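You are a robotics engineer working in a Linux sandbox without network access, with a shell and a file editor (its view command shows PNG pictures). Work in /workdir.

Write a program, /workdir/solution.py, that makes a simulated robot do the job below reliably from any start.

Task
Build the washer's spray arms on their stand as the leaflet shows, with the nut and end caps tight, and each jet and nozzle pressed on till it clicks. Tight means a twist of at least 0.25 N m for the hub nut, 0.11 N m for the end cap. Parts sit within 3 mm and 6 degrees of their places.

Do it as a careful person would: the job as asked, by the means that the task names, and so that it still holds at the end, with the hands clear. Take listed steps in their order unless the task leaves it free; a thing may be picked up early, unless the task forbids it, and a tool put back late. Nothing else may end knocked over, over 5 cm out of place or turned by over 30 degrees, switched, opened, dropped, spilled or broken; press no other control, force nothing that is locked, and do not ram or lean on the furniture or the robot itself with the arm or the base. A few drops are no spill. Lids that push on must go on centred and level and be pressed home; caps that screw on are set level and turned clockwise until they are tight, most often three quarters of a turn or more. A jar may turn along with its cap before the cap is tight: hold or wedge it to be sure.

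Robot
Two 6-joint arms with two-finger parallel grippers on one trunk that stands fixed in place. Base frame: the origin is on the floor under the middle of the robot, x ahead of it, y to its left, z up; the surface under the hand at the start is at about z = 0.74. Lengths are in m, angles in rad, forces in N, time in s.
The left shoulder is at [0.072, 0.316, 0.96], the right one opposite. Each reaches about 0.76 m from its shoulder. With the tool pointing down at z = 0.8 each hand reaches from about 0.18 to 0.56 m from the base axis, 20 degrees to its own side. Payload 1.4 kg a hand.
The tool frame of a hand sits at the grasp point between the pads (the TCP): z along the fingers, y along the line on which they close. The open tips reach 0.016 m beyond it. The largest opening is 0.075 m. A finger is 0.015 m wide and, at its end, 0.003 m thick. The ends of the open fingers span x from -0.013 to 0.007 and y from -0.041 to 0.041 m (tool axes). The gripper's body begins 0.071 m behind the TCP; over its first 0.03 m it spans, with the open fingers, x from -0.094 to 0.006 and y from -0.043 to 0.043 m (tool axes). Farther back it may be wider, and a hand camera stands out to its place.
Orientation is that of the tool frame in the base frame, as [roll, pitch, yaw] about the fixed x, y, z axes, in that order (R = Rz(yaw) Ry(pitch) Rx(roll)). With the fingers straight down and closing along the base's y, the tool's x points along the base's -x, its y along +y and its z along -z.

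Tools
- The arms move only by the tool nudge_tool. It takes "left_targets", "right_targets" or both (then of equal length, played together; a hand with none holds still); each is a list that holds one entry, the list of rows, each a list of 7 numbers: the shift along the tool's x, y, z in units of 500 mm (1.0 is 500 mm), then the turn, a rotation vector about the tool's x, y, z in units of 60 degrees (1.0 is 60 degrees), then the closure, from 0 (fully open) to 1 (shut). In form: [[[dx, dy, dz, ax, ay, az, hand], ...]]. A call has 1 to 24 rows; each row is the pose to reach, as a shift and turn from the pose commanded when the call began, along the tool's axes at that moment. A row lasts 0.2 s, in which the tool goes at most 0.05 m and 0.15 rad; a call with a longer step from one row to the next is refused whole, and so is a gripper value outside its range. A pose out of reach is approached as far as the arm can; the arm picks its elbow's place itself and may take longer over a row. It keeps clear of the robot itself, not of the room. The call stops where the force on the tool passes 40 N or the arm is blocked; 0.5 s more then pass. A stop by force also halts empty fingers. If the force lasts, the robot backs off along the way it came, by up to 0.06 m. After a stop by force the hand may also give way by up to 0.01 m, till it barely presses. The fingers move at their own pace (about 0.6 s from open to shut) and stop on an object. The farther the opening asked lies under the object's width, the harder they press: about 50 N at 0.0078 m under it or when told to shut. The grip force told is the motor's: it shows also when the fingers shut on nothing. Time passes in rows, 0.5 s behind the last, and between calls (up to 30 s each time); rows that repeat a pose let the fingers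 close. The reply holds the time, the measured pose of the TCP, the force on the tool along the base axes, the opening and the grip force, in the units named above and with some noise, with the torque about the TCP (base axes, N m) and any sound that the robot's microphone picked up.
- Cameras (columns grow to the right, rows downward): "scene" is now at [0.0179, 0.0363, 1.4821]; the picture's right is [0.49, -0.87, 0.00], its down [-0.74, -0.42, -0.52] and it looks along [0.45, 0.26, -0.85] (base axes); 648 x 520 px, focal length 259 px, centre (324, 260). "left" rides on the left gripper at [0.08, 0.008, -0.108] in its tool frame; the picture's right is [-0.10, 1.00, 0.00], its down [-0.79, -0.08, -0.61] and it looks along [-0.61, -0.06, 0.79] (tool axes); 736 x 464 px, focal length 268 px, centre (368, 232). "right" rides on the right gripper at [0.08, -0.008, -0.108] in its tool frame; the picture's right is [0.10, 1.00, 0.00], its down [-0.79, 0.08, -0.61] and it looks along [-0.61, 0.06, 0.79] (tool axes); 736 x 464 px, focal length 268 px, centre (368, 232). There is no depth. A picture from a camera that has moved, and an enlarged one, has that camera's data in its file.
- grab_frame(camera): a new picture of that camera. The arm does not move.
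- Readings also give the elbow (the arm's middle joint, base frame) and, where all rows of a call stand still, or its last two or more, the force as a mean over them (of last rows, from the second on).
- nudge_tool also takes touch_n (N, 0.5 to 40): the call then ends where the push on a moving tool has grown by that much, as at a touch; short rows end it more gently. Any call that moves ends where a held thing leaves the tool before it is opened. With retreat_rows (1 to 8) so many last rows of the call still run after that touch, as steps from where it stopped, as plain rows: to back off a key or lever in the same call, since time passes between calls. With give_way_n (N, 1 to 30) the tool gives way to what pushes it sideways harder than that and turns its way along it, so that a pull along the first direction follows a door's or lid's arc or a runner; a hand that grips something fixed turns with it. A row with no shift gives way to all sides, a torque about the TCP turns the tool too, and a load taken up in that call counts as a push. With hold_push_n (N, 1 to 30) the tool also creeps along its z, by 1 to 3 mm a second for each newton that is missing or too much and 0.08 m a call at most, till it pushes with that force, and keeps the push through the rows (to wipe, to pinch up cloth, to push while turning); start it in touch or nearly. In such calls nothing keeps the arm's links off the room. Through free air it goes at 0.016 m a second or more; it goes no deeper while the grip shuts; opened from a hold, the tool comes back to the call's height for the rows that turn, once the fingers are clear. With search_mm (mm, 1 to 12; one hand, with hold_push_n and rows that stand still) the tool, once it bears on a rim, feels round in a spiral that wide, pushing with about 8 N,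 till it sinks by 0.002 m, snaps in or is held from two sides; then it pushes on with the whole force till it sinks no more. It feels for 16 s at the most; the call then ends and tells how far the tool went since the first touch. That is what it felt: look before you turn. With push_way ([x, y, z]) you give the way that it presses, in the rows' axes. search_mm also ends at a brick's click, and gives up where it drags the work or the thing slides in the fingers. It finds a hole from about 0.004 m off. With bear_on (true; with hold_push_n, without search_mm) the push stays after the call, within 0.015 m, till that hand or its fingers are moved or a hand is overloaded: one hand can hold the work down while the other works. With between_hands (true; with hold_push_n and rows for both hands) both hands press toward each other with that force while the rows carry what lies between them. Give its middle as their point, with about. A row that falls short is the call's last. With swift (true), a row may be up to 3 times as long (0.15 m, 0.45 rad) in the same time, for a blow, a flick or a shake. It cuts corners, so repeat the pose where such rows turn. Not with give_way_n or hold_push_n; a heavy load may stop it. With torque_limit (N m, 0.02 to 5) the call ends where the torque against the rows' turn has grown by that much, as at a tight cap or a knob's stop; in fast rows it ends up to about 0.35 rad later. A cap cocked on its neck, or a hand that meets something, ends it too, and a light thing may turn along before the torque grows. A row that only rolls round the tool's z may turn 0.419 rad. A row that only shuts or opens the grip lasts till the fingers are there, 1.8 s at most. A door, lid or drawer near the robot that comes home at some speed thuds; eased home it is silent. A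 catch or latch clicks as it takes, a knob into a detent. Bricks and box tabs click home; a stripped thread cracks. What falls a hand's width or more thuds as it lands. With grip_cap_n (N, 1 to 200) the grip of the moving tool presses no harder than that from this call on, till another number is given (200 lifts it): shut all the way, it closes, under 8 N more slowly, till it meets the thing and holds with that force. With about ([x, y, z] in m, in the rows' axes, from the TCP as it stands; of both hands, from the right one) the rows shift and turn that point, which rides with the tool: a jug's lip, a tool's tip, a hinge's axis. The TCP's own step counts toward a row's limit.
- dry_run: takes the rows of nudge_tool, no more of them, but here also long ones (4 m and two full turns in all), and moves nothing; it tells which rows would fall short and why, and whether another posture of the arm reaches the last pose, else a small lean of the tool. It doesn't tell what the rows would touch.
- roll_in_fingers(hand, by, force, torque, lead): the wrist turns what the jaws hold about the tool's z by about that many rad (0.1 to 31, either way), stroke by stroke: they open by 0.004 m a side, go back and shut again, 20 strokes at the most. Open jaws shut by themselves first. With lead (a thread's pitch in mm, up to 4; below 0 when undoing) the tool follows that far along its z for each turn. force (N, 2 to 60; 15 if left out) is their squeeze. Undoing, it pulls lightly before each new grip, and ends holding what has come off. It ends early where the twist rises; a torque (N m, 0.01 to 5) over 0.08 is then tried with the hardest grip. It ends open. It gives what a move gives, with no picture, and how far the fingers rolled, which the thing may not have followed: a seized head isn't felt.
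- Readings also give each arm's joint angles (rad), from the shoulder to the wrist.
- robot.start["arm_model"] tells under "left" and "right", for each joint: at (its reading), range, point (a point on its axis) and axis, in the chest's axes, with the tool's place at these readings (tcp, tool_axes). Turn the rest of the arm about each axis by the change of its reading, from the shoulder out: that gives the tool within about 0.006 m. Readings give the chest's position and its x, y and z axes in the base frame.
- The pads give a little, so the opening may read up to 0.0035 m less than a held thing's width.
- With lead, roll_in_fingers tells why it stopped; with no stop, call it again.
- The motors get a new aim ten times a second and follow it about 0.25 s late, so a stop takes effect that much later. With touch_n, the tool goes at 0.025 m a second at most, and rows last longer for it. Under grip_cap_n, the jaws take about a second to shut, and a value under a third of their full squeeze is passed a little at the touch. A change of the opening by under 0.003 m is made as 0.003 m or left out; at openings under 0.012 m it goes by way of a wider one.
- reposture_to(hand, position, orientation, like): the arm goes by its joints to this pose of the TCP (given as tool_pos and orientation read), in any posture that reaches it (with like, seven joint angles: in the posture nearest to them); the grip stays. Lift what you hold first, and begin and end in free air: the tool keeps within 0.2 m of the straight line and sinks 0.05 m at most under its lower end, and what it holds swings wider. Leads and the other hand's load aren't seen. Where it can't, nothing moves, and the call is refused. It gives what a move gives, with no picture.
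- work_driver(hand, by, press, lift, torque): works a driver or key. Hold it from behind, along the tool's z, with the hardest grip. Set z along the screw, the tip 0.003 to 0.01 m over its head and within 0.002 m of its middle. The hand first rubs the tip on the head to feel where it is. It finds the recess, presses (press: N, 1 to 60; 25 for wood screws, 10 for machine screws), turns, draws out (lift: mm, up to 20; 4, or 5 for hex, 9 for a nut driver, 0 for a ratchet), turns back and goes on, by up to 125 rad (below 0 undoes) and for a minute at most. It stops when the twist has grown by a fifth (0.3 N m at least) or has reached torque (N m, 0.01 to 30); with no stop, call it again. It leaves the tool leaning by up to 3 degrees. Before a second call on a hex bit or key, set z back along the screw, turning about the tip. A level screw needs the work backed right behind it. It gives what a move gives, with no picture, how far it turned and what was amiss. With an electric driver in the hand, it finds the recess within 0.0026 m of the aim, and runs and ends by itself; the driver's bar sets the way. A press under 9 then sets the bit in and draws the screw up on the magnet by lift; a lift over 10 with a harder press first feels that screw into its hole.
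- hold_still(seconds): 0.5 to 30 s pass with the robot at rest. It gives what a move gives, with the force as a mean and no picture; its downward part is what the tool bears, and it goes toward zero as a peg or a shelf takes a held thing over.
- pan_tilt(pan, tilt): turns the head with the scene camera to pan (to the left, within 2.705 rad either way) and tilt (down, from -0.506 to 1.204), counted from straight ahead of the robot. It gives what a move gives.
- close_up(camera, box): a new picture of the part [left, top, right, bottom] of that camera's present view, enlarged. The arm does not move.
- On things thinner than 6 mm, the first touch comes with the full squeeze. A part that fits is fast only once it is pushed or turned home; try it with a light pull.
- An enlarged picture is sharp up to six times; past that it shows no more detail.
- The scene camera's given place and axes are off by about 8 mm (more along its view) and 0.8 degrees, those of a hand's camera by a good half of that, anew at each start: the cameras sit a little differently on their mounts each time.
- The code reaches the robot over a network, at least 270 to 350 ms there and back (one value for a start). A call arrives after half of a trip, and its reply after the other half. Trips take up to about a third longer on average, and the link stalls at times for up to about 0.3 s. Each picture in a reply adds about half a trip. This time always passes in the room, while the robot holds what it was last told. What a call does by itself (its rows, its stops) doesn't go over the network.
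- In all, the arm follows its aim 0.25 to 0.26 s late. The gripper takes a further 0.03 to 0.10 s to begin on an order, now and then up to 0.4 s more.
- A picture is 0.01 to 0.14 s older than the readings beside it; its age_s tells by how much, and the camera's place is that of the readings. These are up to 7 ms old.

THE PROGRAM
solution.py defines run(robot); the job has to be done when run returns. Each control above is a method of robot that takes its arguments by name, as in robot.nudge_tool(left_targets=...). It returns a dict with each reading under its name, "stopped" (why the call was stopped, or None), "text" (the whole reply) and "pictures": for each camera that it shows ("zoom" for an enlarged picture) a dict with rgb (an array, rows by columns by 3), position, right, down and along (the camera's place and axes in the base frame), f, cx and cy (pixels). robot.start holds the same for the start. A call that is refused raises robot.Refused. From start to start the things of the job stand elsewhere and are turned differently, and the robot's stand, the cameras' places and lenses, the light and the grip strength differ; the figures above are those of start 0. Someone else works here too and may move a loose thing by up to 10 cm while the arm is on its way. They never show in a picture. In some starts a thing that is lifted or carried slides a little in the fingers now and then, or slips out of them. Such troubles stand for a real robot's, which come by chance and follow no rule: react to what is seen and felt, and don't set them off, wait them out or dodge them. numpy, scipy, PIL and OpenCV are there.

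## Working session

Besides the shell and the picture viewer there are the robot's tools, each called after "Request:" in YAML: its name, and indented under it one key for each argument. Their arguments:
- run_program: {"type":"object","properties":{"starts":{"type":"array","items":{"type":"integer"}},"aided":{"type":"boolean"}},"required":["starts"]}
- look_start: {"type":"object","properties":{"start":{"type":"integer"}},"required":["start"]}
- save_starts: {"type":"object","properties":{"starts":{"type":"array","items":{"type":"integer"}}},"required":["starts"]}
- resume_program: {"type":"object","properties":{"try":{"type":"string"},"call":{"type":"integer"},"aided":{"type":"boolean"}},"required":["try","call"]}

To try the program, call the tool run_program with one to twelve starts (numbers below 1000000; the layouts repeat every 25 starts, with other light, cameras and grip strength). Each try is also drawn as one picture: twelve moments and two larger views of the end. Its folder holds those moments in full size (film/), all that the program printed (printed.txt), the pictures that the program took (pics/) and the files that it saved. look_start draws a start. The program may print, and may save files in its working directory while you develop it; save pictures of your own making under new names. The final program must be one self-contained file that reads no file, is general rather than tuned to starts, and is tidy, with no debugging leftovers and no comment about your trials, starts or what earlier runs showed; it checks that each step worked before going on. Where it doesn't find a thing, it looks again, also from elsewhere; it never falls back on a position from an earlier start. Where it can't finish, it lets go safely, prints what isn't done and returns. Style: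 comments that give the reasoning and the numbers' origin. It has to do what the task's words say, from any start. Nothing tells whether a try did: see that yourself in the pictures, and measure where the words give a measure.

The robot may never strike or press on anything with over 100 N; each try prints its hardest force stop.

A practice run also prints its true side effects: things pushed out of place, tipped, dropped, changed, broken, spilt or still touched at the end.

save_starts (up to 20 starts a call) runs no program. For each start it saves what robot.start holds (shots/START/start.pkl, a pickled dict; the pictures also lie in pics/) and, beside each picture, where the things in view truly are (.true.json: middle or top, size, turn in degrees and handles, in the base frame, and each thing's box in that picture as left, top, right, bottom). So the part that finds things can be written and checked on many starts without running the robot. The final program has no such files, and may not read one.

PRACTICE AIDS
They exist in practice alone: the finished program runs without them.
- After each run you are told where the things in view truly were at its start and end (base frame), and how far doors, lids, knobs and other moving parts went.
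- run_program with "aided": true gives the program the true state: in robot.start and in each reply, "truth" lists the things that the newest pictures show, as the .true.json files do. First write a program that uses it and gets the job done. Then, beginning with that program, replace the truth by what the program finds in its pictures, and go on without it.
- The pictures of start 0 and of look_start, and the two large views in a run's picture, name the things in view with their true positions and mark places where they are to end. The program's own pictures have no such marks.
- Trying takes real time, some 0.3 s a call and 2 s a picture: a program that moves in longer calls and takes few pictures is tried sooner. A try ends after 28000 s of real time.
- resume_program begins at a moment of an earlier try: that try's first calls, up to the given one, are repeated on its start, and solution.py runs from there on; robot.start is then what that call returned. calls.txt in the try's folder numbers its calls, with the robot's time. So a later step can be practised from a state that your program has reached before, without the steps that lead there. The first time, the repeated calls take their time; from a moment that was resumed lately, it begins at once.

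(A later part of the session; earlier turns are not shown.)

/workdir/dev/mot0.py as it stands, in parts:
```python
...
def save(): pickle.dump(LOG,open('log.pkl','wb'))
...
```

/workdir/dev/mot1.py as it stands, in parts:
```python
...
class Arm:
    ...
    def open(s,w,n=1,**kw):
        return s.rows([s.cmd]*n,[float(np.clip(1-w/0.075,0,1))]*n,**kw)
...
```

Request:
run_program:
  starts: [100,101,102,103,104,105,106,107,108,109,110,111]

```text
start 100: the program ran to its end; ended at 1822 s after 874 calls; force stops 0; side effects: none; picture: runs/056_start100/film.png
truly, at the start (base frame, m): arm stand middle [0.564, 0.246, 0.802], turned -66.0 degrees; bearing ring middle [0.684, 0.632, 0.751], turned 154.0 degrees; wash arm middle [0.545, 0.44, 0.772], turned 0.0 degrees; arm spacer middle [0.619, -0.202, 0.757], turned -57.0 degrees; rinse arm middle [0.56, 0.019, 0.761], turned -160.0 degrees; thrust washer middle [0.505, -0.15, 0.76], turned -90.0 degrees; hub nut middle [0.349, -0.016, 0.75], turned -38.0 degrees; end cap middle [0.238, 0.489, 0.75], turned 28.0 degrees; end cap middle [0.475, 0.57, 0.757], turned -90.0 degrees; wash jet middle [0.23, 0.557, 0.749], turned -111.0 degrees; wash jet middle [0.47, 0.505, 0.757], turned -90.0 degrees; wash jet middle [0.522, 0.392, 0.749], turned -176.0 degrees; wash jet middle [0.516, 0.585, 0.757], turned 127.0 degrees; rinse nozzle middle [0.251, -0.136, 0.749], turned 10.0 degrees; rinse nozzle middle [0.487, -0.088, 0.757], turned 125.0 degrees; rinse nozzle middle [0.52, -0.105, 0.757], turned -124.0 degrees
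truly, at the end (base frame, m): arm stand middle [0.38, 0.208, 0.802], turned -75.0 degrees; bearing ring middle [0.379, 0.207, 0.784], turned 148.0 degrees; wash arm middle [0.38, 0.208, 0.804], turned -77.0 degrees; arm spacer middle [0.381, 0.207, 0.818], turned -15.0 degrees; rinse arm middle [0.38, 0.208, 0.838], turned -167.0 degrees; thrust washer middle [0.381, 0.208, 0.843], turned -20.0 degrees; hub nut middle [0.38, 0.208, 0.855], turned -129.0 degrees; end cap middle [0.415, 0.06, 0.818], turned 139.0 degrees; end cap middle [0.345, 0.356, 0.818], turned -52.0 degrees; wash jet middle [0.368, 0.258, 0.818], turned 26.0 degrees; wash jet middle [0.392, 0.157, 0.818], turned -107.0 degrees; wash jet middle [0.402, 0.112, 0.818], turned 74.0 degrees; wash jet middle [0.357, 0.303, 0.818], turned 35.0 degrees; rinse nozzle middle [0.32, 0.195, 0.851], turned 141.0 degrees; rinse nozzle middle [0.495, 0.234, 0.851], turned 173.0 degrees; rinse nozzle middle [0.44, 0.222, 0.851], turned -58.0 degrees
Setback: the left arm was stopped on its way
Setback: the fingers missed the jet
The spray arms are built: nut and caps tight, all jets and nozzles clicked home.

start 101: the program ran to its end; ended at 2054 s after 997 calls; force stops 0; side effects: none; picture: runs/056_start101/film.png
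truly, at the start (base frame, m): arm stand middle [0.458, 0.048, 0.802], turned 108.0 degrees; bearing ring middle [0.542, 0.449, 0.752], turned -14.0 degrees; wash arm middle [0.545, 0.29, 0.772], turned 0.0 degrees; arm spacer middle [0.718, -0.311, 0.757], turned 24.0 degrees; rinse arm middle [0.545, -0.17, 0.768], turned 0.0 degrees; thrust washer middle [0.505, -0.3, 0.76], turned -90.0 degrees; hub nut middle [0.38, -0.277, 0.758], turned 39.0 degrees; end cap middle [0.41, 0.42, 0.757], turned -90.0 degrees; end cap middle [0.46, 0.4, 0.757], turned -141.0 degrees; wash jet middle [0.333, 0.431, 0.749], turned 56.0 degrees; wash jet middle [0.47, 0.355, 0.757], turned -90.0 degrees; wash jet middle [0.53, 0.355, 0.757], turned -90.0 degrees; wash jet middle [0.674, 0.444, 0.757], turned -60.0 degrees; rinse nozzle middle [0.458, -0.324, 0.757], turned -103.0 degrees; rinse nozzle middle [0.507, -0.097, 0.749], turned 66.0 degrees; rinse nozzle middle [0.51, -0.238, 0.757], turned -84.0 degrees
truly, at the end (base frame, m): arm stand middle [0.356, 0.043, 0.802], turned 108.0 degrees; bearing ring middle [0.356, 0.044, 0.784], turned -71.0 degrees; wash arm middle [0.356, 0.044, 0.804], turned -70.0 degrees; rinse arm middle [0.357, 0.043, 0.838], turned 18.0 degrees; thrust washer middle [0.356, 0.043, 0.843], turned -50.0 degrees; hub nut middle [0.356, 0.043, 0.855], turned -76.0 degrees; end cap middle [0.304, 0.186, 0.818], turned -151.0 degrees; end cap middle [0.409, -0.099, 0.818], turned -161.0 degrees; wash jet middle [0.338, 0.092, 0.818], turned -44.0 degrees; wash jet middle [0.39, -0.048, 0.818], turned 150.0 degrees; wash jet middle [0.374, -0.005, 0.818], turned 105.0 degrees; wash jet middle [0.322, 0.136, 0.818], turned -167.0 degrees; rinse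 nozzle middle [0.298, 0.024, 0.851], turned -74.0 degrees; rinse nozzle middle [0.244, 0.007, 0.851], turned -8.0 degrees; rinse nozzle middle [0.469, 0.079, 0.851], turned -5.0 degrees; rinse nozzle middle [0.416, 0.062, 0.851], turned -75.0 degrees
Setback: the nozzle does not go on
Setback: the nozzle has been moved
The spray arms are built: nut and caps tight, all jets and nozzles clicked home.

start 102: the program ran to its end; ended at 1921 s after 912 calls; force stops 0; side effects: none; picture: runs/056_start102/film.png
truly, at the start (base frame, m): arm stand middle [0.504, 0.137, 0.802], turned 114.0 degrees; bearing ring middle [0.653, 0.528, 0.752], turned -105.0 degrees; wash arm middle [0.545, 0.34, 0.772], turned 0.0 degrees; arm spacer middle [0.691, -0.274, 0.757], turned -143.0 degrees; rinse arm middle [0.545, -0.12, 0.768], turned 0.0 degrees; thrust washer middle [0.505, -0.25, 0.76], turned -90.0 degrees; hub nut middle [0.456, -0.03, 0.75], turned 120.0 degrees; end cap middle [0.292, 0.441, 0.75], turned -90.0 degrees; end cap middle [0.475, 0.47, 0.757], turned -90.0 degrees; wash jet middle [0.254, 0.271, 0.749], turned 171.0 degrees; wash jet middle [0.495, 0.389, 0.757], turned -119.0 degrees; wash jet middle [0.53, 0.405, 0.757], turned -90.0 degrees; wash jet middle [0.703, 0.425, 0.757], turned 59.0 degrees; rinse nozzle middle [0.402, -0.056, 0.749], turned 75.0 degrees; rinse nozzle middle [0.47, -0.18, 0.757], turned -90.0 degrees; rinse nozzle middle [0.53, -0.18, 0.757], turned -90.0 degrees
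truly, at the end (base frame, m): arm stand middle [0.362, 0.104, 0.802], turned 99.0 degrees; bearing ring middle [0.362, 0.104, 0.784], turned 147.0 degrees; wash arm middle [0.362, 0.104, 0.804], turned -82.0 degrees; arm spacer middle [0.362, 0.103, 0.818], turned -100.0 degrees; rinse arm middle [0.362, 0.104, 0.838], turned 8.0 degrees; thrust washer middle [0.362, 0.104, 0.843], turned -33.0 degrees; hub nut middle [0.362, 0.104, 0.855], turned 41.0 degrees; end cap middle [0.384, -0.047, 0.818], turned -90.0 degrees; end cap middle [0.34, 0.254, 0.818], turned -94.0 degrees; wash jet middle [0.376, 0.007, 0.818], turned 53.0 degrees; wash jet middle [0.369, 0.052, 0.818], turned 131.0 degrees; wash jet middle [0.354, 0.155, 0.818], turned 164.0 degrees; wash jet middle [0.348, 0.201, 0.818], turned -23.0 degrees; rinse nozzle middle [0.301, 0.096, 0.851], turned 6.0 degrees; rinse nozzle middle [0.479, 0.12, 0.851], turned 5.0 degrees; rinse nozzle middle [0.423, 0.112, 0.85], turned -61.0 degrees
Setback: the jet has been moved
The spray arms are built: nut and caps tight, all jets and nozzles clicked home.

start 103: the program ran to its end; ended at 1693 s after 820 calls; force stops 0; side effects: none; picture: runs/056_start103/film.png
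truly, at the start (base frame, m): arm stand middle [0.506, 0.055, 0.802], turned -74.0 degrees; bearing ring middle [0.698, 0.495, 0.752], turned -92.0 degrees; wash arm middle [0.545, 0.34, 0.772], turned 0.0 degrees; arm spacer middle [0.573, -0.267, 0.757], turned -108.0 degrees; rinse arm middle [0.545, -0.12, 0.768], turned 0.0 degrees; thrust washer middle [0.505, -0.25, 0.76], turned -90.0 degrees; hub nut middle [0.336, -0.264, 0.75], turned -134.0 degrees; end cap middle [0.273, 0.416, 0.75], turned 69.0 degrees; end cap middle [0.437, 0.481, 0.757], turned -172.0 degrees; wash jet middle [0.473, 0.27, 0.749], turned -156.0 degrees; wash jet middle [0.47, 0.405, 0.757], turned -90.0 degrees; wash jet middle [0.547, 0.388, 0.757], turned 76.0 degrees; wash jet middle [0.639, 0.408, 0.757], turned 92.0 degrees; rinse nozzle middle [0.261, -0.077, 0.749], turned -123.0 degrees; rinse nozzle middle [0.47, -0.18, 0.757], turned -90.0 degrees; rinse nozzle middle [0.5, -0.169, 0.757], turned 4.0 degrees
truly, at the end (base frame, m): arm stand middle [0.363, 0.095, 0.802], turned -95.0 degrees; bearing ring middle [0.363, 0.096, 0.784], turned -142.0 degrees; wash arm middle [0.363, 0.094, 0.804], turned -96.0 degrees; arm spacer middle [0.363, 0.094, 0.818], turned -36.0 degrees; rinse arm middle [0.363, 0.095, 0.838], turned -7.0 degrees; thrust washer middle [0.363, 0.094, 0.843], turned -44.0 degrees; hub nut middle [0.363, 0.095, 0.855], turned -107.0 degrees; end cap middle [0.347, -0.057, 0.818], turned -113.0 degrees; end cap middle [0.378, 0.246, 0.818], turned 93.0 degrees; wash jet middle [0.353, -0.003, 0.818], turned 63.0 degrees; wash jet middle [0.357, 0.043, 0.818], turned -161.0 degrees; wash jet middle [0.368, 0.146, 0.818], turned -125.0 degrees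; wash jet middle [0.373, 0.192, 0.818], turned -4.0 degrees; rinse nozzle middle [0.425, 0.087, 0.851], turned -44.0 degrees; rinse nozzle middle [0.302, 0.103, 0.851], turned 6.0 degrees; rinse nozzle middle [0.48, 0.08, 0.851], turned 17.0 degrees
The spray arms are built: nut and caps tight, all jets and nozzles clicked home.

start 104: the program ran to its end; ended at 1921 s after 938 calls; force stops 0; side effects: none; picture: runs/056_start104/film.png
truly, at the start (base frame, m): arm stand middle [0.537, 0.11, 0.802], turned 27.0 degrees; bearing ring middle [0.712, 0.448, 0.752], turned -75.0 degrees; wash arm middle [0.491, 0.304, 0.767], turned 0.0 degrees; arm spacer middle [0.683, -0.279, 0.757], turned -114.0 degrees; rinse arm middle [0.545, -0.12, 0.768], turned 0.0 degrees; thrust washer middle [0.505, -0.25, 0.76], turned -90.0 degrees; hub nut middle [0.345, -0.274, 0.75], turned -2.0 degrees; end cap middle [0.41, 0.47, 0.757], turned -90.0 degrees; end cap middle [0.475, 0.47, 0.757], turned -90.0 degrees; wash jet middle [0.399, 0.386, 0.757], turned 112.0 degrees; wash jet middle [0.47, 0.405, 0.757], turned -90.0 degrees; wash jet middle [0.477, 0.367, 0.757], turned 124.0 degrees; wash jet middle [0.59, 0.502, 0.757], turned 93.0 degrees; rinse nozzle middle [0.445, -0.049, 0.749], turned 141.0 degrees; rinse nozzle middle [0.49, -0.19, 0.757], turned 47.0 degrees; rinse nozzle middle [0.544, -0.197, 0.757], turned -78.0 degrees
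truly, at the end (base frame, m): arm stand middle [0.374, 0.12, 0.802], turned 47.0 degrees; bearing ring middle [0.374, 0.121, 0.784], turned 124.0 degrees; wash arm middle [0.374, 0.12, 0.804], turned 45.0 degrees; arm spacer middle [0.375, 0.119, 0.818], turned -56.0 degrees; rinse arm middle [0.374, 0.12, 0.838], turned -45.0 degrees; thrust washer middle [0.375, 0.12, 0.843], turned -47.0 degrees; hub nut middle [0.374, 0.12, 0.855], turned -89.0 degrees; end cap middle [0.267, 0.012, 0.818], turned -171.0 degrees; end cap middle [0.482, 0.227, 0.818], turned -55.0 degrees; wash jet middle [0.305, 0.05, 0.818], turned 39.0 degrees; wash jet middle [0.411, 0.156, 0.818], turned -150.0 degrees; wash jet middle [0.337, 0.083, 0.818], turned 36.0 degrees; wash jet middle [0.444, 0.189, 0.818], turned 14.0 degrees; rinse nozzle middle [0.419, 0.075, 0.852], turned 140.0 degrees; rinse nozzle middle [0.457, 0.036, 0.851], turned 79.0 degrees; rinse nozzle middle [0.331, 0.163, 0.851], turned -14.0 degrees
The spray arms are built: nut and caps tight, all jets and nozzles clicked home.

start 105: the program ran to its end; ended at 1904 s after 942 calls; force stops 0; side effects: none; picture: runs/056_start105/film.png
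truly, at the start (base frame, m): arm stand middle [0.54, 0.125, 0.802], turned 171.0 degrees; bearing ring middle [0.553, 0.5, 0.752], turned 37.0 degrees; wash arm middle [0.545, 0.34, 0.772], turned 0.0 degrees; arm spacer middle [0.575, -0.296, 0.757], turned -57.0 degrees; rinse arm middle [0.538, -0.085, 0.763], turned 179.0 degrees; thrust washer middle [0.505, -0.25, 0.76], turned -90.0 degrees; hub nut middle [0.31, -0.058, 0.75], turned -53.0 degrees; end cap middle [0.234, 0.425, 0.75], turned 101.0 degrees; end cap middle [0.422, 0.443, 0.757], turned -139.0 degrees; wash jet middle [0.311, 0.316, 0.749], turned -32.0 degrees; wash jet middle [0.47, 0.405, 0.757], turned -90.0 degrees; wash jet middle [0.53, 0.405, 0.757], turned -90.0 degrees; rinse nozzle middle [0.361, -0.141, 0.749], turned 12.0 degrees; rinse nozzle middle [0.47, -0.18, 0.757], turned -90.0 degrees; rinse nozzle middle [0.562, -0.182, 0.757], turned -121.0 degrees; rinse nozzle middle [0.613, -0.237, 0.757], turned 108.0 degrees
truly, at the end (base frame, m): arm stand middle [0.357, 0.14, 0.802], turned -145.0 degrees; bearing ring middle [0.357, 0.139, 0.784], turned 52.0 degrees; wash arm middle [0.358, 0.14, 0.804], turned 33.0 degrees; arm spacer middle [0.357, 0.139, 0.818], turned -16.0 degrees; rinse arm middle [0.358, 0.14, 0.838], turned 122.0 degrees; thrust washer middle [0.358, 0.14, 0.843], turned -7.0 degrees; hub nut middle [0.357, 0.14, 0.855], turned -118.0 degrees; end cap middle [0.23, 0.057, 0.818], turned 177.0 degrees; end cap middle [0.485, 0.223, 0.818], turned 144.0 degrees; wash jet middle [0.314, 0.112, 0.818], turned -57.0 degrees; wash jet middle [0.44, 0.193, 0.818], turned -167.0 degrees; wash jet middle [0.401, 0.168, 0.818], turned -44.0 degrees;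 wash jet middle [0.275, 0.087, 0.818], turned 29.0 degrees; rinse nozzle middle [0.295, 0.24, 0.851], turned -21.0 degrees; rinse nozzle middle [0.325, 0.193, 0.851], turned -5.0 degrees; rinse nozzle middle [0.391, 0.088, 0.851], turned -97.0 degrees
Setback: the end cap has been moved
Setback: the end cap does not go on
The spray arms are built: nut and caps tight, all jets and nozzles clicked home.

start 106: the program ran to its end; ended at 1779 s after 874 calls; force stops 0; side effects: none; picture: runs/056_start106/film.png
truly, at the start (base frame, m): arm stand middle [0.388, 0.434, 0.802], turned 140.0 degrees; bearing ring middle [0.18, 0.854, 0.752], turned -86.0 degrees; wash arm middle [0.216, 0.626, 0.772], turned 45.0 degrees; arm spacer middle [0.671, 0.159, 0.756], turned -132.0 degrees; rinse arm middle [0.541, 0.301, 0.768], turned 45.0 degrees; thrust washer middle [0.605, 0.18, 0.76], turned -45.0 degrees; hub nut middle [0.392, 0.137, 0.75], turned -94.0 degrees; end cap middle [0.024, 0.645, 0.757], turned 91.0 degrees; end cap middle [0.074, 0.668, 0.757], turned -45.0 degrees; wash jet middle [0.02, 0.541, 0.751], turned 55.0 degrees; wash jet middle [0.117, 0.619, 0.757], turned -45.0 degrees; wash jet middle [0.193, 0.691, 0.757], turned 76.0 degrees; wash jet middle [0.105, 0.749, 0.757], turned 33.0 degrees; rinse nozzle middle [0.426, 0.175, 0.757], turned 148.0 degrees; rinse nozzle middle [0.53, 0.205, 0.757], turned -45.0 degrees; rinse nozzle middle [0.752, 0.332, 0.757], turned 175.0 degrees
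truly, at the end (base frame, m): arm stand middle [0.388, 0.434, 0.802], turned 140.0 degrees; bearing ring middle [0.388, 0.434, 0.784], turned 157.0 degrees; wash arm middle [0.387, 0.435, 0.804], turned -39.0 degrees; rinse arm middle [0.388, 0.434, 0.838], turned 49.0 degrees; hub nut middle [0.388, 0.434, 0.855], turned 160.0 degrees; end cap middle [0.269, 0.531, 0.818], turned 100.0 degrees; end cap middle [0.505, 0.339, 0.818], turned -152.0 degrees; wash jet middle [0.311, 0.497, 0.818], turned -97.0 degrees; wash jet middle [0.428, 0.402, 0.818], turned -150.0 degrees; wash jet middle [0.463, 0.373, 0.818], turned 65.0 degrees; wash jet middle [0.347, 0.468, 0.818], turned -23.0 degrees; rinse nozzle middle [0.347, 0.387, 0.851], turned -169.0 degrees; rinse nozzle middle [0.466, 0.523, 0.851], turned 18.0 degrees; rinse nozzle middle [0.31, 0.345, 0.851], turned 80.0 degrees
Setback: the jet is not where it was
The spray arms are built: nut and caps tight, all jets and nozzles clicked home.

start 107: the program ran to its end; ended at 1697 s after 814 calls; force stops 0; side effects: none; picture: runs/056_start107/film.png
truly, at the start (base frame, m): arm stand middle [0.526, -0.193, 0.802], turned -114.0 degrees; bearing ring middle [0.613, 0.228, 0.752], turned 32.0 degrees; wash arm middle [0.545, 0.04, 0.772], turned 0.0 degrees; arm spacer middle [0.619, -0.545, 0.757], turned 32.0 degrees; rinse arm middle [0.545, -0.42, 0.768], turned 0.0 degrees; thrust washer middle [0.505, -0.55, 0.76], turned -90.0 degrees; hub nut middle [0.371, -0.579, 0.758], turned 167.0 degrees; end cap middle [0.41, 0.17, 0.757], turned -90.0 degrees; end cap middle [0.475, 0.17, 0.757], turned -90.0 degrees; wash jet middle [0.26, 0.163, 0.749], turned -80.0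 degrees; wash jet middle [0.474, 0.091, 0.757], turned -178.0 degrees; wash jet middle [0.492, -0.008, 0.749], turned 86.0 degrees; wash jet middle [0.711, 0.192, 0.757], turned 168.0 degrees; rinse nozzle middle [0.362, -0.359, 0.749], turned -40.0 degrees; rinse nozzle middle [0.546, -0.51, 0.757], turned -58.0 degrees; rinse nozzle middle [0.485, -0.466, 0.757], turned 8.0 degrees
truly, at the end (base frame, m): arm stand middle [0.357, -0.19, 0.802], turned -113.0 degrees; bearing ring middle [0.358, -0.189, 0.784], turned 34.0 degrees; wash arm middle [0.356, -0.19, 0.804], turned 66.0 degrees; arm spacer middle [0.357, -0.191, 0.818], turned 135.0 degrees; rinse arm middle [0.357, -0.19, 0.838], turned -25.0 degrees; hub nut middle [0.357, -0.19, 0.855], turned 129.0 degrees; end cap middle [0.295, -0.33, 0.818], turned 130.0 degrees; end cap middle [0.417, -0.051, 0.818], turned -145.0 degrees; wash jet middle [0.377, -0.143, 0.818], turned 155.0 degrees; wash jet middle [0.335, -0.238, 0.818], turned -143.0 degrees; wash jet middle [0.317, -0.28, 0.818], turned 85.0 degrees; wash jet middle [0.395, -0.101, 0.818], turned 157.0 degrees; rinse nozzle middle [0.463, -0.24, 0.851], turned -27.0 degrees; rinse nozzle middle [0.301, -0.163, 0.851], turned -65.0 degrees; rinse nozzle middle [0.413, -0.216, 0.851], turned 29.0 degrees; rinse nozzle middle [0.25, -0.139, 0.851], turned 72.0 degrees
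The spray arms are built: nut and caps tight, all jets and nozzles clicked home.

start 108: the program ran to its end; ended at 1927 s after 963 calls; force stops 0; side effects: none; picture: runs/056_start108/film.png
truly, at the start (base frame, m): arm stand middle [0.513, -0.08, 0.802], turned -150.0 degrees; bearing ring middle [0.662, 0.191, 0.752], turned 64.0 degrees; wash arm middle [0.55, 0.117, 0.772], turned 177.0 degrees; arm spacer middle [0.708, -0.39, 0.757], turned -94.0 degrees; rinse arm middle [0.545, -0.332, 0.768], turned 0.0 degrees; thrust washer middle [0.506, -0.462, 0.76], turned -90.0 degrees; hub nut middle [0.383, -0.472, 0.758], turned -12.0 degrees; end cap middle [0.41, 0.27, 0.757], turned -90.0 degrees; end cap middle [0.475, 0.27, 0.757], turned -90.0 degrees; wash jet middle [0.358, 0.256, 0.752], turned 31.0 degrees; wash jet middle [0.47, 0.205, 0.757], turned -90.0 degrees; wash jet middle [0.53, 0.205, 0.757], turned -90.0 degrees; wash jet middle [0.732, 0.287, 0.752], turned -21.0 degrees; rinse nozzle middle [0.363, -0.323, 0.749], turned -52.0 degrees; rinse nozzle middle [0.551, -0.418, 0.757], turned -14.0 degrees; rinse nozzle middle [0.748, -0.453, 0.749], turned 56.0 degrees
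truly, at the end (base frame, m): arm stand middle [0.339, -0.104, 0.802], turned -118.0 degrees; bearing ring middle [0.34, -0.104, 0.784], turned -26.0 degrees; wash arm middle [0.34, -0.104, 0.804], turned 61.0 degrees; arm spacer middle [0.341, -0.105, 0.818], turned 24.0 degrees; rinse arm middle [0.34, -0.104, 0.838], turned -30.0 degrees; hub nut middle [0.339, -0.104, 0.855], turned -52.0 degrees; end cap middle [0.265, -0.237, 0.818], turned 151.0 degrees; end cap middle [0.414, 0.029, 0.818], turned -130.0 degrees; wash jet middle [0.314, -0.149, 0.818], turned 26.0 degrees; wash jet middle [0.292, -0.189, 0.818], turned 169.0 degrees; wash jet middle [0.365, -0.058, 0.818], turned 162.0 degrees; wash jet middle [0.387, -0.018, 0.818], turned -43.0 degrees; rinse nozzle middle [0.286, -0.073, 0.851], turned -12.0 degrees; rinse nozzle middle [0.442, -0.162, 0.851], turned -93.0 degrees; rinse nozzle middle [0.394, -0.134, 0.851], turned 31.0 degrees; rinse nozzle middle [0.237, -0.045, 0.851], turned 7.0 degrees
Setback: the bearing ring is not where it was
The spray arms are built: nut and caps tight, all jets and nozzles clicked home.

start 109: the program ran to its end; ended at 1852 s after 889 calls; force stops 0; side effects: none; picture: runs/056_start109/film.png
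truly, at the start (base frame, m): arm stand middle [0.48, 0.163, 0.802], turned -68.0 degrees; bearing ring middle [0.634, 0.577, 0.752], turned 135.0 degrees; wash arm middle [0.545, 0.44, 0.772], turned 0.0 degrees; arm spacer middle [0.656, -0.173, 0.757], turned 60.0 degrees; rinse arm middle [0.545, -0.02, 0.768], turned 0.0 degrees; thrust washer middle [0.505, -0.15, 0.76], turned -90.0 degrees; hub nut middle [0.391, -0.127, 0.758], turned -91.0 degrees; end cap middle [0.234, 0.48, 0.75], turned -48.0 degrees; end cap middle [0.475, 0.57, 0.757], turned -90.0 degrees; wash jet middle [0.366, 0.371, 0.749], turned -13.0 degrees; wash jet middle [0.494, 0.51, 0.757], turned 60.0 degrees; wash jet middle [0.53, 0.505, 0.757], turned -90.0 degrees; wash jet middle [0.489, 0.642, 0.75], turned 178.0 degrees; rinse nozzle middle [0.427, -0.179, 0.757], turned 10.0 degrees; rinse nozzle middle [0.47, -0.08, 0.757], turned -90.0 degrees; rinse nozzle middle [0.549, -0.093, 0.757], turned 108.0 degrees
truly, at the end (base frame, m): arm stand middle [0.362, 0.196, 0.802], turned -69.0 degrees; bearing ring middle [0.36, 0.195, 0.784], turned 149.0 degrees; wash arm middle [0.361, 0.196, 0.804], turned -71.0 degrees; arm spacer middle [0.363, 0.196, 0.818], turned 103.0 degrees; rinse arm middle [0.362, 0.195, 0.838], turned 19.0 degrees; thrust washer middle [0.362, 0.195, 0.843], turned -15.0 degrees; hub nut middle [0.362, 0.196, 0.855], turned -156.0 degrees; end cap middle [0.412, 0.052, 0.818], turned -76.0 degrees; end cap middle [0.311, 0.339, 0.819], turned 175.0 degrees; wash jet middle [0.394, 0.103, 0.818], turned -160.0 degrees; wash jet middle [0.379, 0.147, 0.818], turned 39.0 degrees; wash jet middle [0.344, 0.245, 0.818], turned 54.0 degrees; wash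 jet middle [0.329, 0.288, 0.818], turned -96.0 degrees; rinse nozzle middle [0.303, 0.175, 0.851], turned 11.0 degrees; rinse nozzle middle [0.473, 0.234, 0.851], turned -46.0 degrees; rinse nozzle middle [0.42, 0.215, 0.851], turned 61.0 degrees
The spray arms are built: nut and caps tight, all jets and nozzles clicked home.

start 110: the program ran to its end; ended at 2011 s after 1008 calls; force stops 0; side effects: none; picture: runs/056_start110/film.png
truly, at the start (base frame, m): arm stand middle [0.463, 0.146, 0.802], turned 18.0 degrees; bearing ring middle [0.643, 0.547, 0.752], turned -105.0 degrees; wash arm middle [0.545, 0.39, 0.772], turned 0.0 degrees; arm spacer middle [0.729, -0.158, 0.755], turned -141.0 degrees; rinse arm middle [0.545, -0.07, 0.768], turned 0.0 degrees; thrust washer middle [0.505, -0.2, 0.76], turned -90.0 degrees; hub nut middle [0.343, -0.078, 0.75], turned -6.0 degrees; end cap middle [0.224, 0.411, 0.75], turned 1.0 degrees; end cap middle [0.475, 0.52, 0.757], turned -90.0 degrees; wash jet middle [0.253, 0.469, 0.749], turned -170.0 degrees; wash jet middle [0.47, 0.455, 0.757], turned -90.0 degrees; wash jet middle [0.53, 0.455, 0.757], turned -90.0 degrees; wash jet middle [0.567, 0.618, 0.749], turned 81.0 degrees; rinse nozzle middle [0.442, -0.026, 0.749], turned -173.0 degrees; rinse nozzle middle [0.492, -0.159, 0.757], turned -71.0 degrees; rinse nozzle middle [0.526, -0.245, 0.757], turned -24.0 degrees
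truly, at the end (base frame, m): arm stand middle [0.381, 0.206, 0.802], turned 33.0 degrees; bearing ring middle [0.381, 0.207, 0.784], turned -92.0 degrees; wash arm middle [0.38, 0.207, 0.804], turned 32.0 degrees; arm spacer middle [0.382, 0.207, 0.818], turned -10.0 degrees; rinse arm middle [0.381, 0.207, 0.838], turned -58.0 degrees; thrust washer middle [0.381, 0.207, 0.843], turned 0.0 degrees; hub nut middle [0.381, 0.206, 0.855], turned -78.0 degrees; end cap middle [0.252, 0.126, 0.818], turned -140.0 degrees; end cap middle [0.509, 0.288, 0.818], turned -172.0 degrees; wash jet middle [0.298, 0.154, 0.818], turned 46.0 degrees; wash jet middle [0.336, 0.179, 0.818], turned -90.0 degrees; wash jet middle [0.424, 0.234, 0.818], turned -146.0 degrees; wash jet middle [0.463, 0.259, 0.818], turned -19.0 degrees; rinse nozzle middle [0.443, 0.106, 0.851], turned -139.0 degrees; rinse nozzle middle [0.414, 0.154, 0.851], turned 37.0 degrees; rinse nozzle middle [0.349, 0.259, 0.851], turned 89.0 degrees
Setback: the left arm was stopped on its way
Setback: out of reach
The spray arms are built: nut and caps tight, all jets and nozzles clicked home.

start 111: the program ran to its end; ended at 1701 s after 844 calls; force stops 0; side effects: none; picture: runs/056_start111/film.png
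truly, at the start (base frame, m): arm stand middle [0.498, 0.087, 0.802], turned -73.0 degrees; bearing ring middle [0.574, 0.472, 0.752], turned 135.0 degrees; wash arm middle [0.495, 0.289, 0.765], turned 171.0 degrees; arm spacer middle [0.585, -0.25, 0.757], turned 41.0 degrees; rinse arm middle [0.537, -0.115, 0.768], turned 1.0 degrees; thrust washer middle [0.5, -0.246, 0.76], turned -89.0 degrees; hub nut middle [0.398, -0.267, 0.758], turned 30.0 degrees; end cap middle [0.41, 0.47, 0.757], turned -90.0 degrees; end cap middle [0.437, 0.399, 0.757], turned -134.0 degrees; wash jet middle [0.281, 0.385, 0.749], turned -60.0 degrees; wash jet middle [0.571, 0.372, 0.757], turned 78.0 degrees; wash jet middle [0.513, 0.401, 0.757], turned -53.0 degrees; wash jet middle [0.646, 0.418, 0.757], turned 54.0 degrees; rinse nozzle middle [0.379, -0.135, 0.757], turned 176.0 degrees; rinse nozzle middle [0.511, -0.17, 0.757], turned 174.0 degrees; rinse nozzle middle [0.574, -0.166, 0.757], turned 115.0 degrees
truly, at the end (base frame, m): arm stand middle [0.349, 0.064, 0.802], turned -97.0 degrees; bearing ring middle [0.351, 0.065, 0.784], turned 75.0 degrees; wash arm middle [0.349, 0.064, 0.804], turned 81.0 degrees; arm spacer middle [0.35, 0.063, 0.818], turned 112.0 degrees; rinse arm middle [0.349, 0.064, 0.838], turned -10.0 degrees; thrust washer middle [0.349, 0.065, 0.843], turned -46.0 degrees; hub nut middle [0.349, 0.064, 0.855], turned -72.0 degrees; end cap middle [0.373, 0.215, 0.818], turned -161.0 degrees; end cap middle [0.325, -0.086, 0.818], turned 167.0 degrees; wash jet middle [0.341, 0.013, 0.818], turned 167.0 degrees; wash jet middle [0.357, 0.116, 0.818], turned -33.0 degrees; wash jet middle [0.333, -0.032, 0.818], turned -56.0 degrees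; wash jet middle [0.365, 0.161, 0.818], turned 89.0 degrees; rinse nozzle middle [0.288, 0.075, 0.851], turned -110.0 degrees; rinse nozzle middle [0.465, 0.044, 0.851], turned -161.0 degrees; rinse nozzle middle [0.41, 0.054, 0.851], turned 137.0 degrees
Setback: the jet has been moved
The spray arms are built: nut and caps tight, all jets and nozzles clicked home.
```

```bash
cd /workdir; cmp solution.py dev/final_v2.py && echo final in place; grep -n "say(\|#DBG\|open(" solution.py; ls runs/056_start100 runs/056_start100/film; ls runs/056_start100/pics | tail -6; python -c "
from PIL import Image;import glob
for f in sorted(glob.glob('runs/056_start100/film/*.png'))[-3:]+['runs/056_start100/film.png']: print(f,Image.open(f).size)"
```

```text
final in place
1786:def lower_and_open(arm, bench):
runs/056_start100:
calls.txt
film
film.png
pics
printed.txt
solution.py

runs/056_start100/film:
00_0s.png
01_75s.png
02_123s.png
03_185s.png
04_278s.png
05_439s.png
06_670s.png
07_877s.png
08_1081s.png
09_1273s.png
10_1556s.png
11_1822s.png
915_zoom.json
915_zoom.png
919_zoom.json
919_zoom.png
920_zoom.json
920_zoom.png
runs/056_start100/film/09_1273s.png (640, 400)
runs/056_start100/film/10_1556s.png (640, 400)
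runs/056_start100/film/11_1822s.png (640, 400)
runs/056_start100/film.png (1280, 1000)
```

View /workdir/runs/056_start106/film.png

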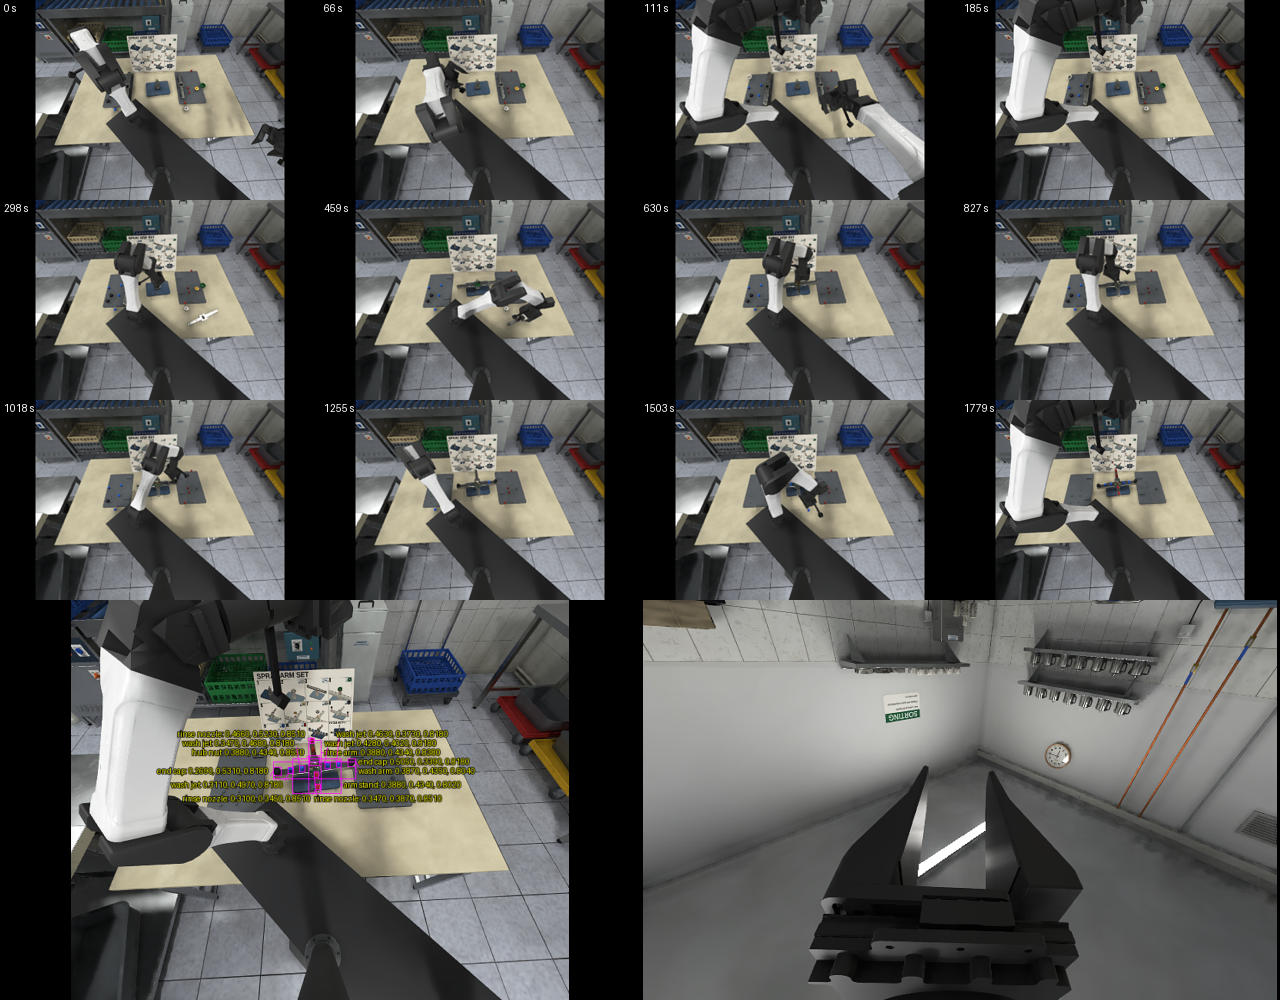

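```bash
cd /workdir; cmp solution.py dev/final_v2.py && echo same; wc solution.py; ls runs | tail -14; ls runs/056_start106 runs/056_start106/film; ls runs/056_start106/pics | tail -20
```

```text
same
  2668  18709 134280 solution.py
055_start89
056_start100
056_start101
056_start102
056_start103
056_start104
056_start105
056_start106
056_start107
056_start108
056_start109
056_start110
056_start111
rep
runs/056_start106:
calls.txt
film
film.png
pics
printed.txt
solution.py

runs/056_start106/film:
00_0s.png
01_66s.png
02_111s.png
03_185s.png
04_298s.png
05_459s.png
06_630s.png
07_827s.png
08_1018s.png
09_1255s.png
10_1503s.png
11_1779s.png
898_zoom.json
898_zoom.png
900_zoom.json
900_zoom.png
907_zoom.json
907_zoom.png
910_zoom.json
910_zoom.png
916_zoom.json
916_zoom.png
918_zoom.json
918_zoom.png
919_zoom.json
919_zoom.png
920_zoom.json
920_zoom.png
924_zoom.json
924_zoom.png
925_zoom.json
925_zoom.png
```

```bash
cd /workdir; for s in 100 101 102 105 106 108 110 111; do echo == $s; cat runs/056_start$s/printed.txt; done; tail -3 runs/056_start106/calls.txt
```

```text
== 100
Setback: the left arm was stopped on its way
Setback: the fingers missed the jet
The spray arms are built: nut and caps tight, all jets and nozzles clicked home.
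== 101
Setback: the nozzle does not go on
Setback: the nozzle has been moved
The spray arms are built: nut and caps tight, all jets and nozzles clicked home.
== 102
Setback: the jet has been moved
The spray arms are built: nut and caps tight, all jets and nozzles clicked home.
== 105
Setback: the end cap has been moved
Setback: the end cap does not go on
The spray arms are built: nut and caps tight, all jets and nozzles clicked home.
== 106
Setback: the jet is not where it was
The spray arms are built: nut and caps tight, all jets and nozzles clicked home.
== 108
Setback: the bearing ring is not where it was
The spray arms are built: nut and caps tight, all jets and nozzles clicked home.
== 110
Setback: the left arm was stopped on its way
Setback: out of reach
The spray arms are built: nut and caps tight, all jets and nozzles clicked home.
== 111
Setback: the jet has been moved
The spray arms are built: nut and caps tight, all jets and nozzles clicked home.
872 1773.2 s nudge_tool
873 1774.3 s reposture_to
874 1779.2 s nudge_tool
```

```bash
cd /workdir; python - <<'E'
from PIL import Image
import glob
ims=[]
for s in range(100,112):
    f=sorted(glob.glob(f'runs/056_start{s}/film/11_*.png'))[0]
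    ims.append(Image.open(f).convert('RGB'))
print(ims[0].size)
W,H=ims[0].size
m=Image.new('RGB',(W*3,H*4))
for i,im in enumerate(ims): m.paste(im,((i%3)*W,(i//3)*H))
m.save('pics/a.png')
E
cat runs/056_start106/pics/925_zoom.json; cat runs/056_start106/pics/920_zoom.json
```

```text
(640, 400)
{"position": [0.2682, 0.452, 0.9568], "right": [0.9369, 0.3427, 0.0692], "down": [0.1408, -0.5511, 0.8224], "along": [0.32, -0.7608, -0.5646], "f": 1089.4, "cx": 404.6, "cy": 309.3, "age_s": 0.031}{"position": [0.2598, 0.4495, 0.9811], "right": [0.9132, 0.4039, 0.055], "down": [0.1926, -0.5465, 0.815], "along": [0.3593, -0.7336, -0.5769], "f": 1246.8, "cx": 382.0, "cy": 290.2, "age_s": 0.033}
```

View /workdir/pics/a.png

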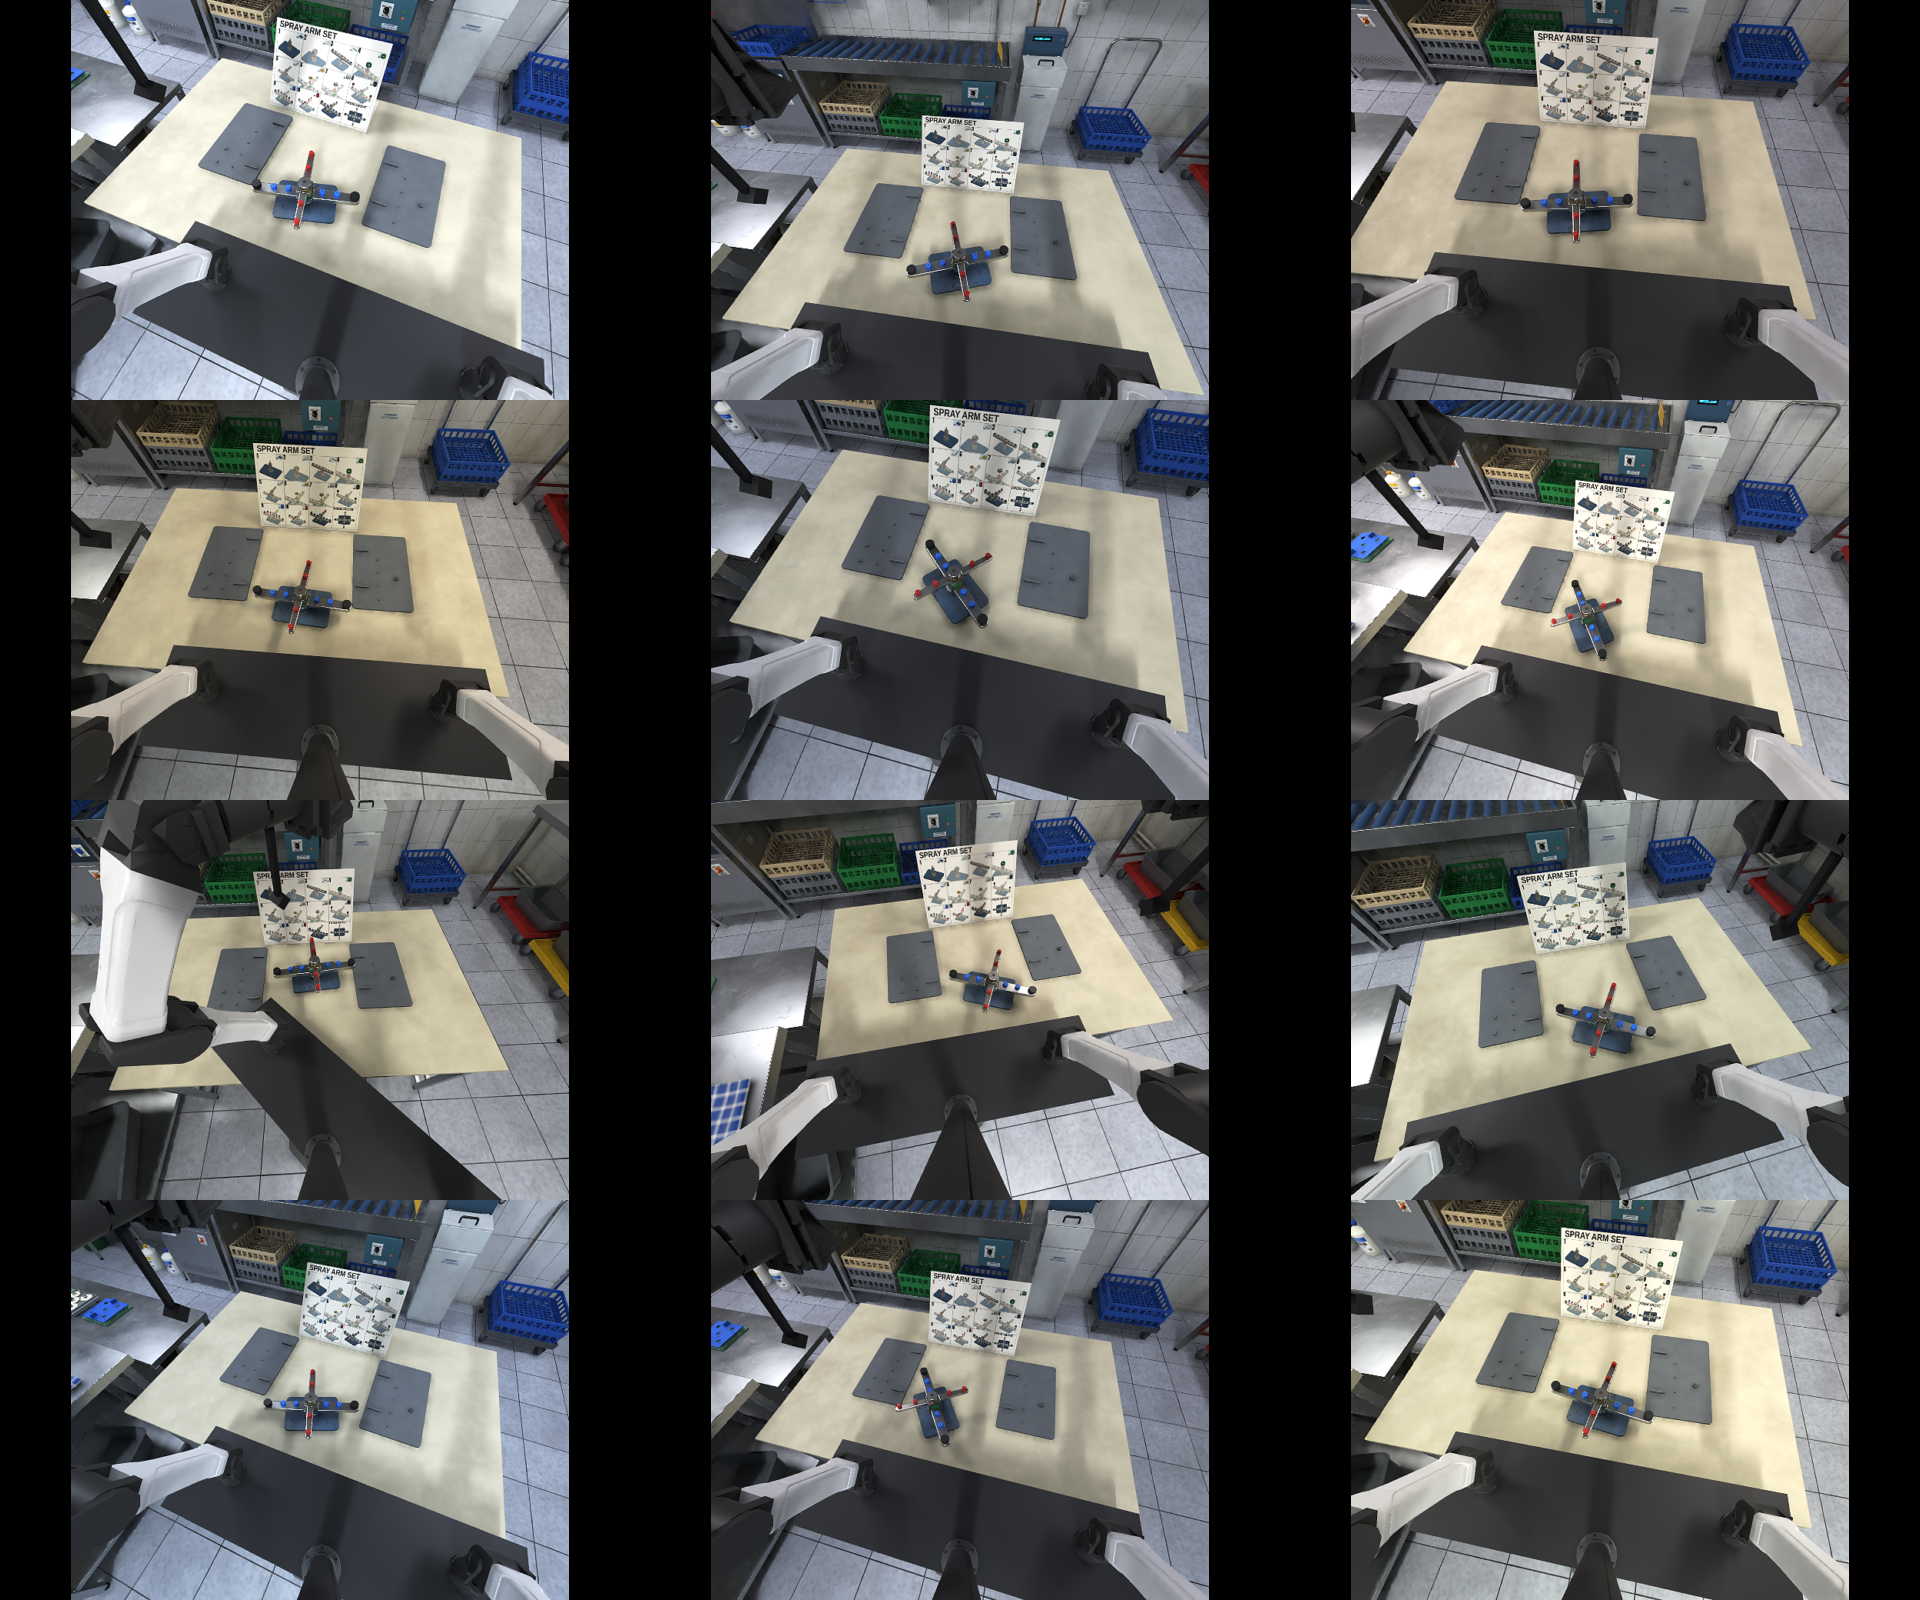

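```bash
cd /workdir; python - <<'E'
from PIL import Image
import glob
c=[(305,190),(318,262),(297,203),(302,198),(314,182),(307,218),(315,168),(354,182),(327,222),(311,205),(295,205),(322,200)]
m=Image.new('RGB',(4*480,3*400))
for i,s in enumerate(range(100,112)):
    f=sorted(glob.glob(f'runs/056_start{s}/film/11_*.png'))[0]
    x,y=c[i]
    im=Image.open(f).convert('RGB').crop((x-60,y-50,x+60,y+50)).resize((480,400),Image.LANCZOS)
    m.paste(im,((i%4)*480,(i//4)*400))
m.save('pics/a.png')
E
```

```text
(no output)
```

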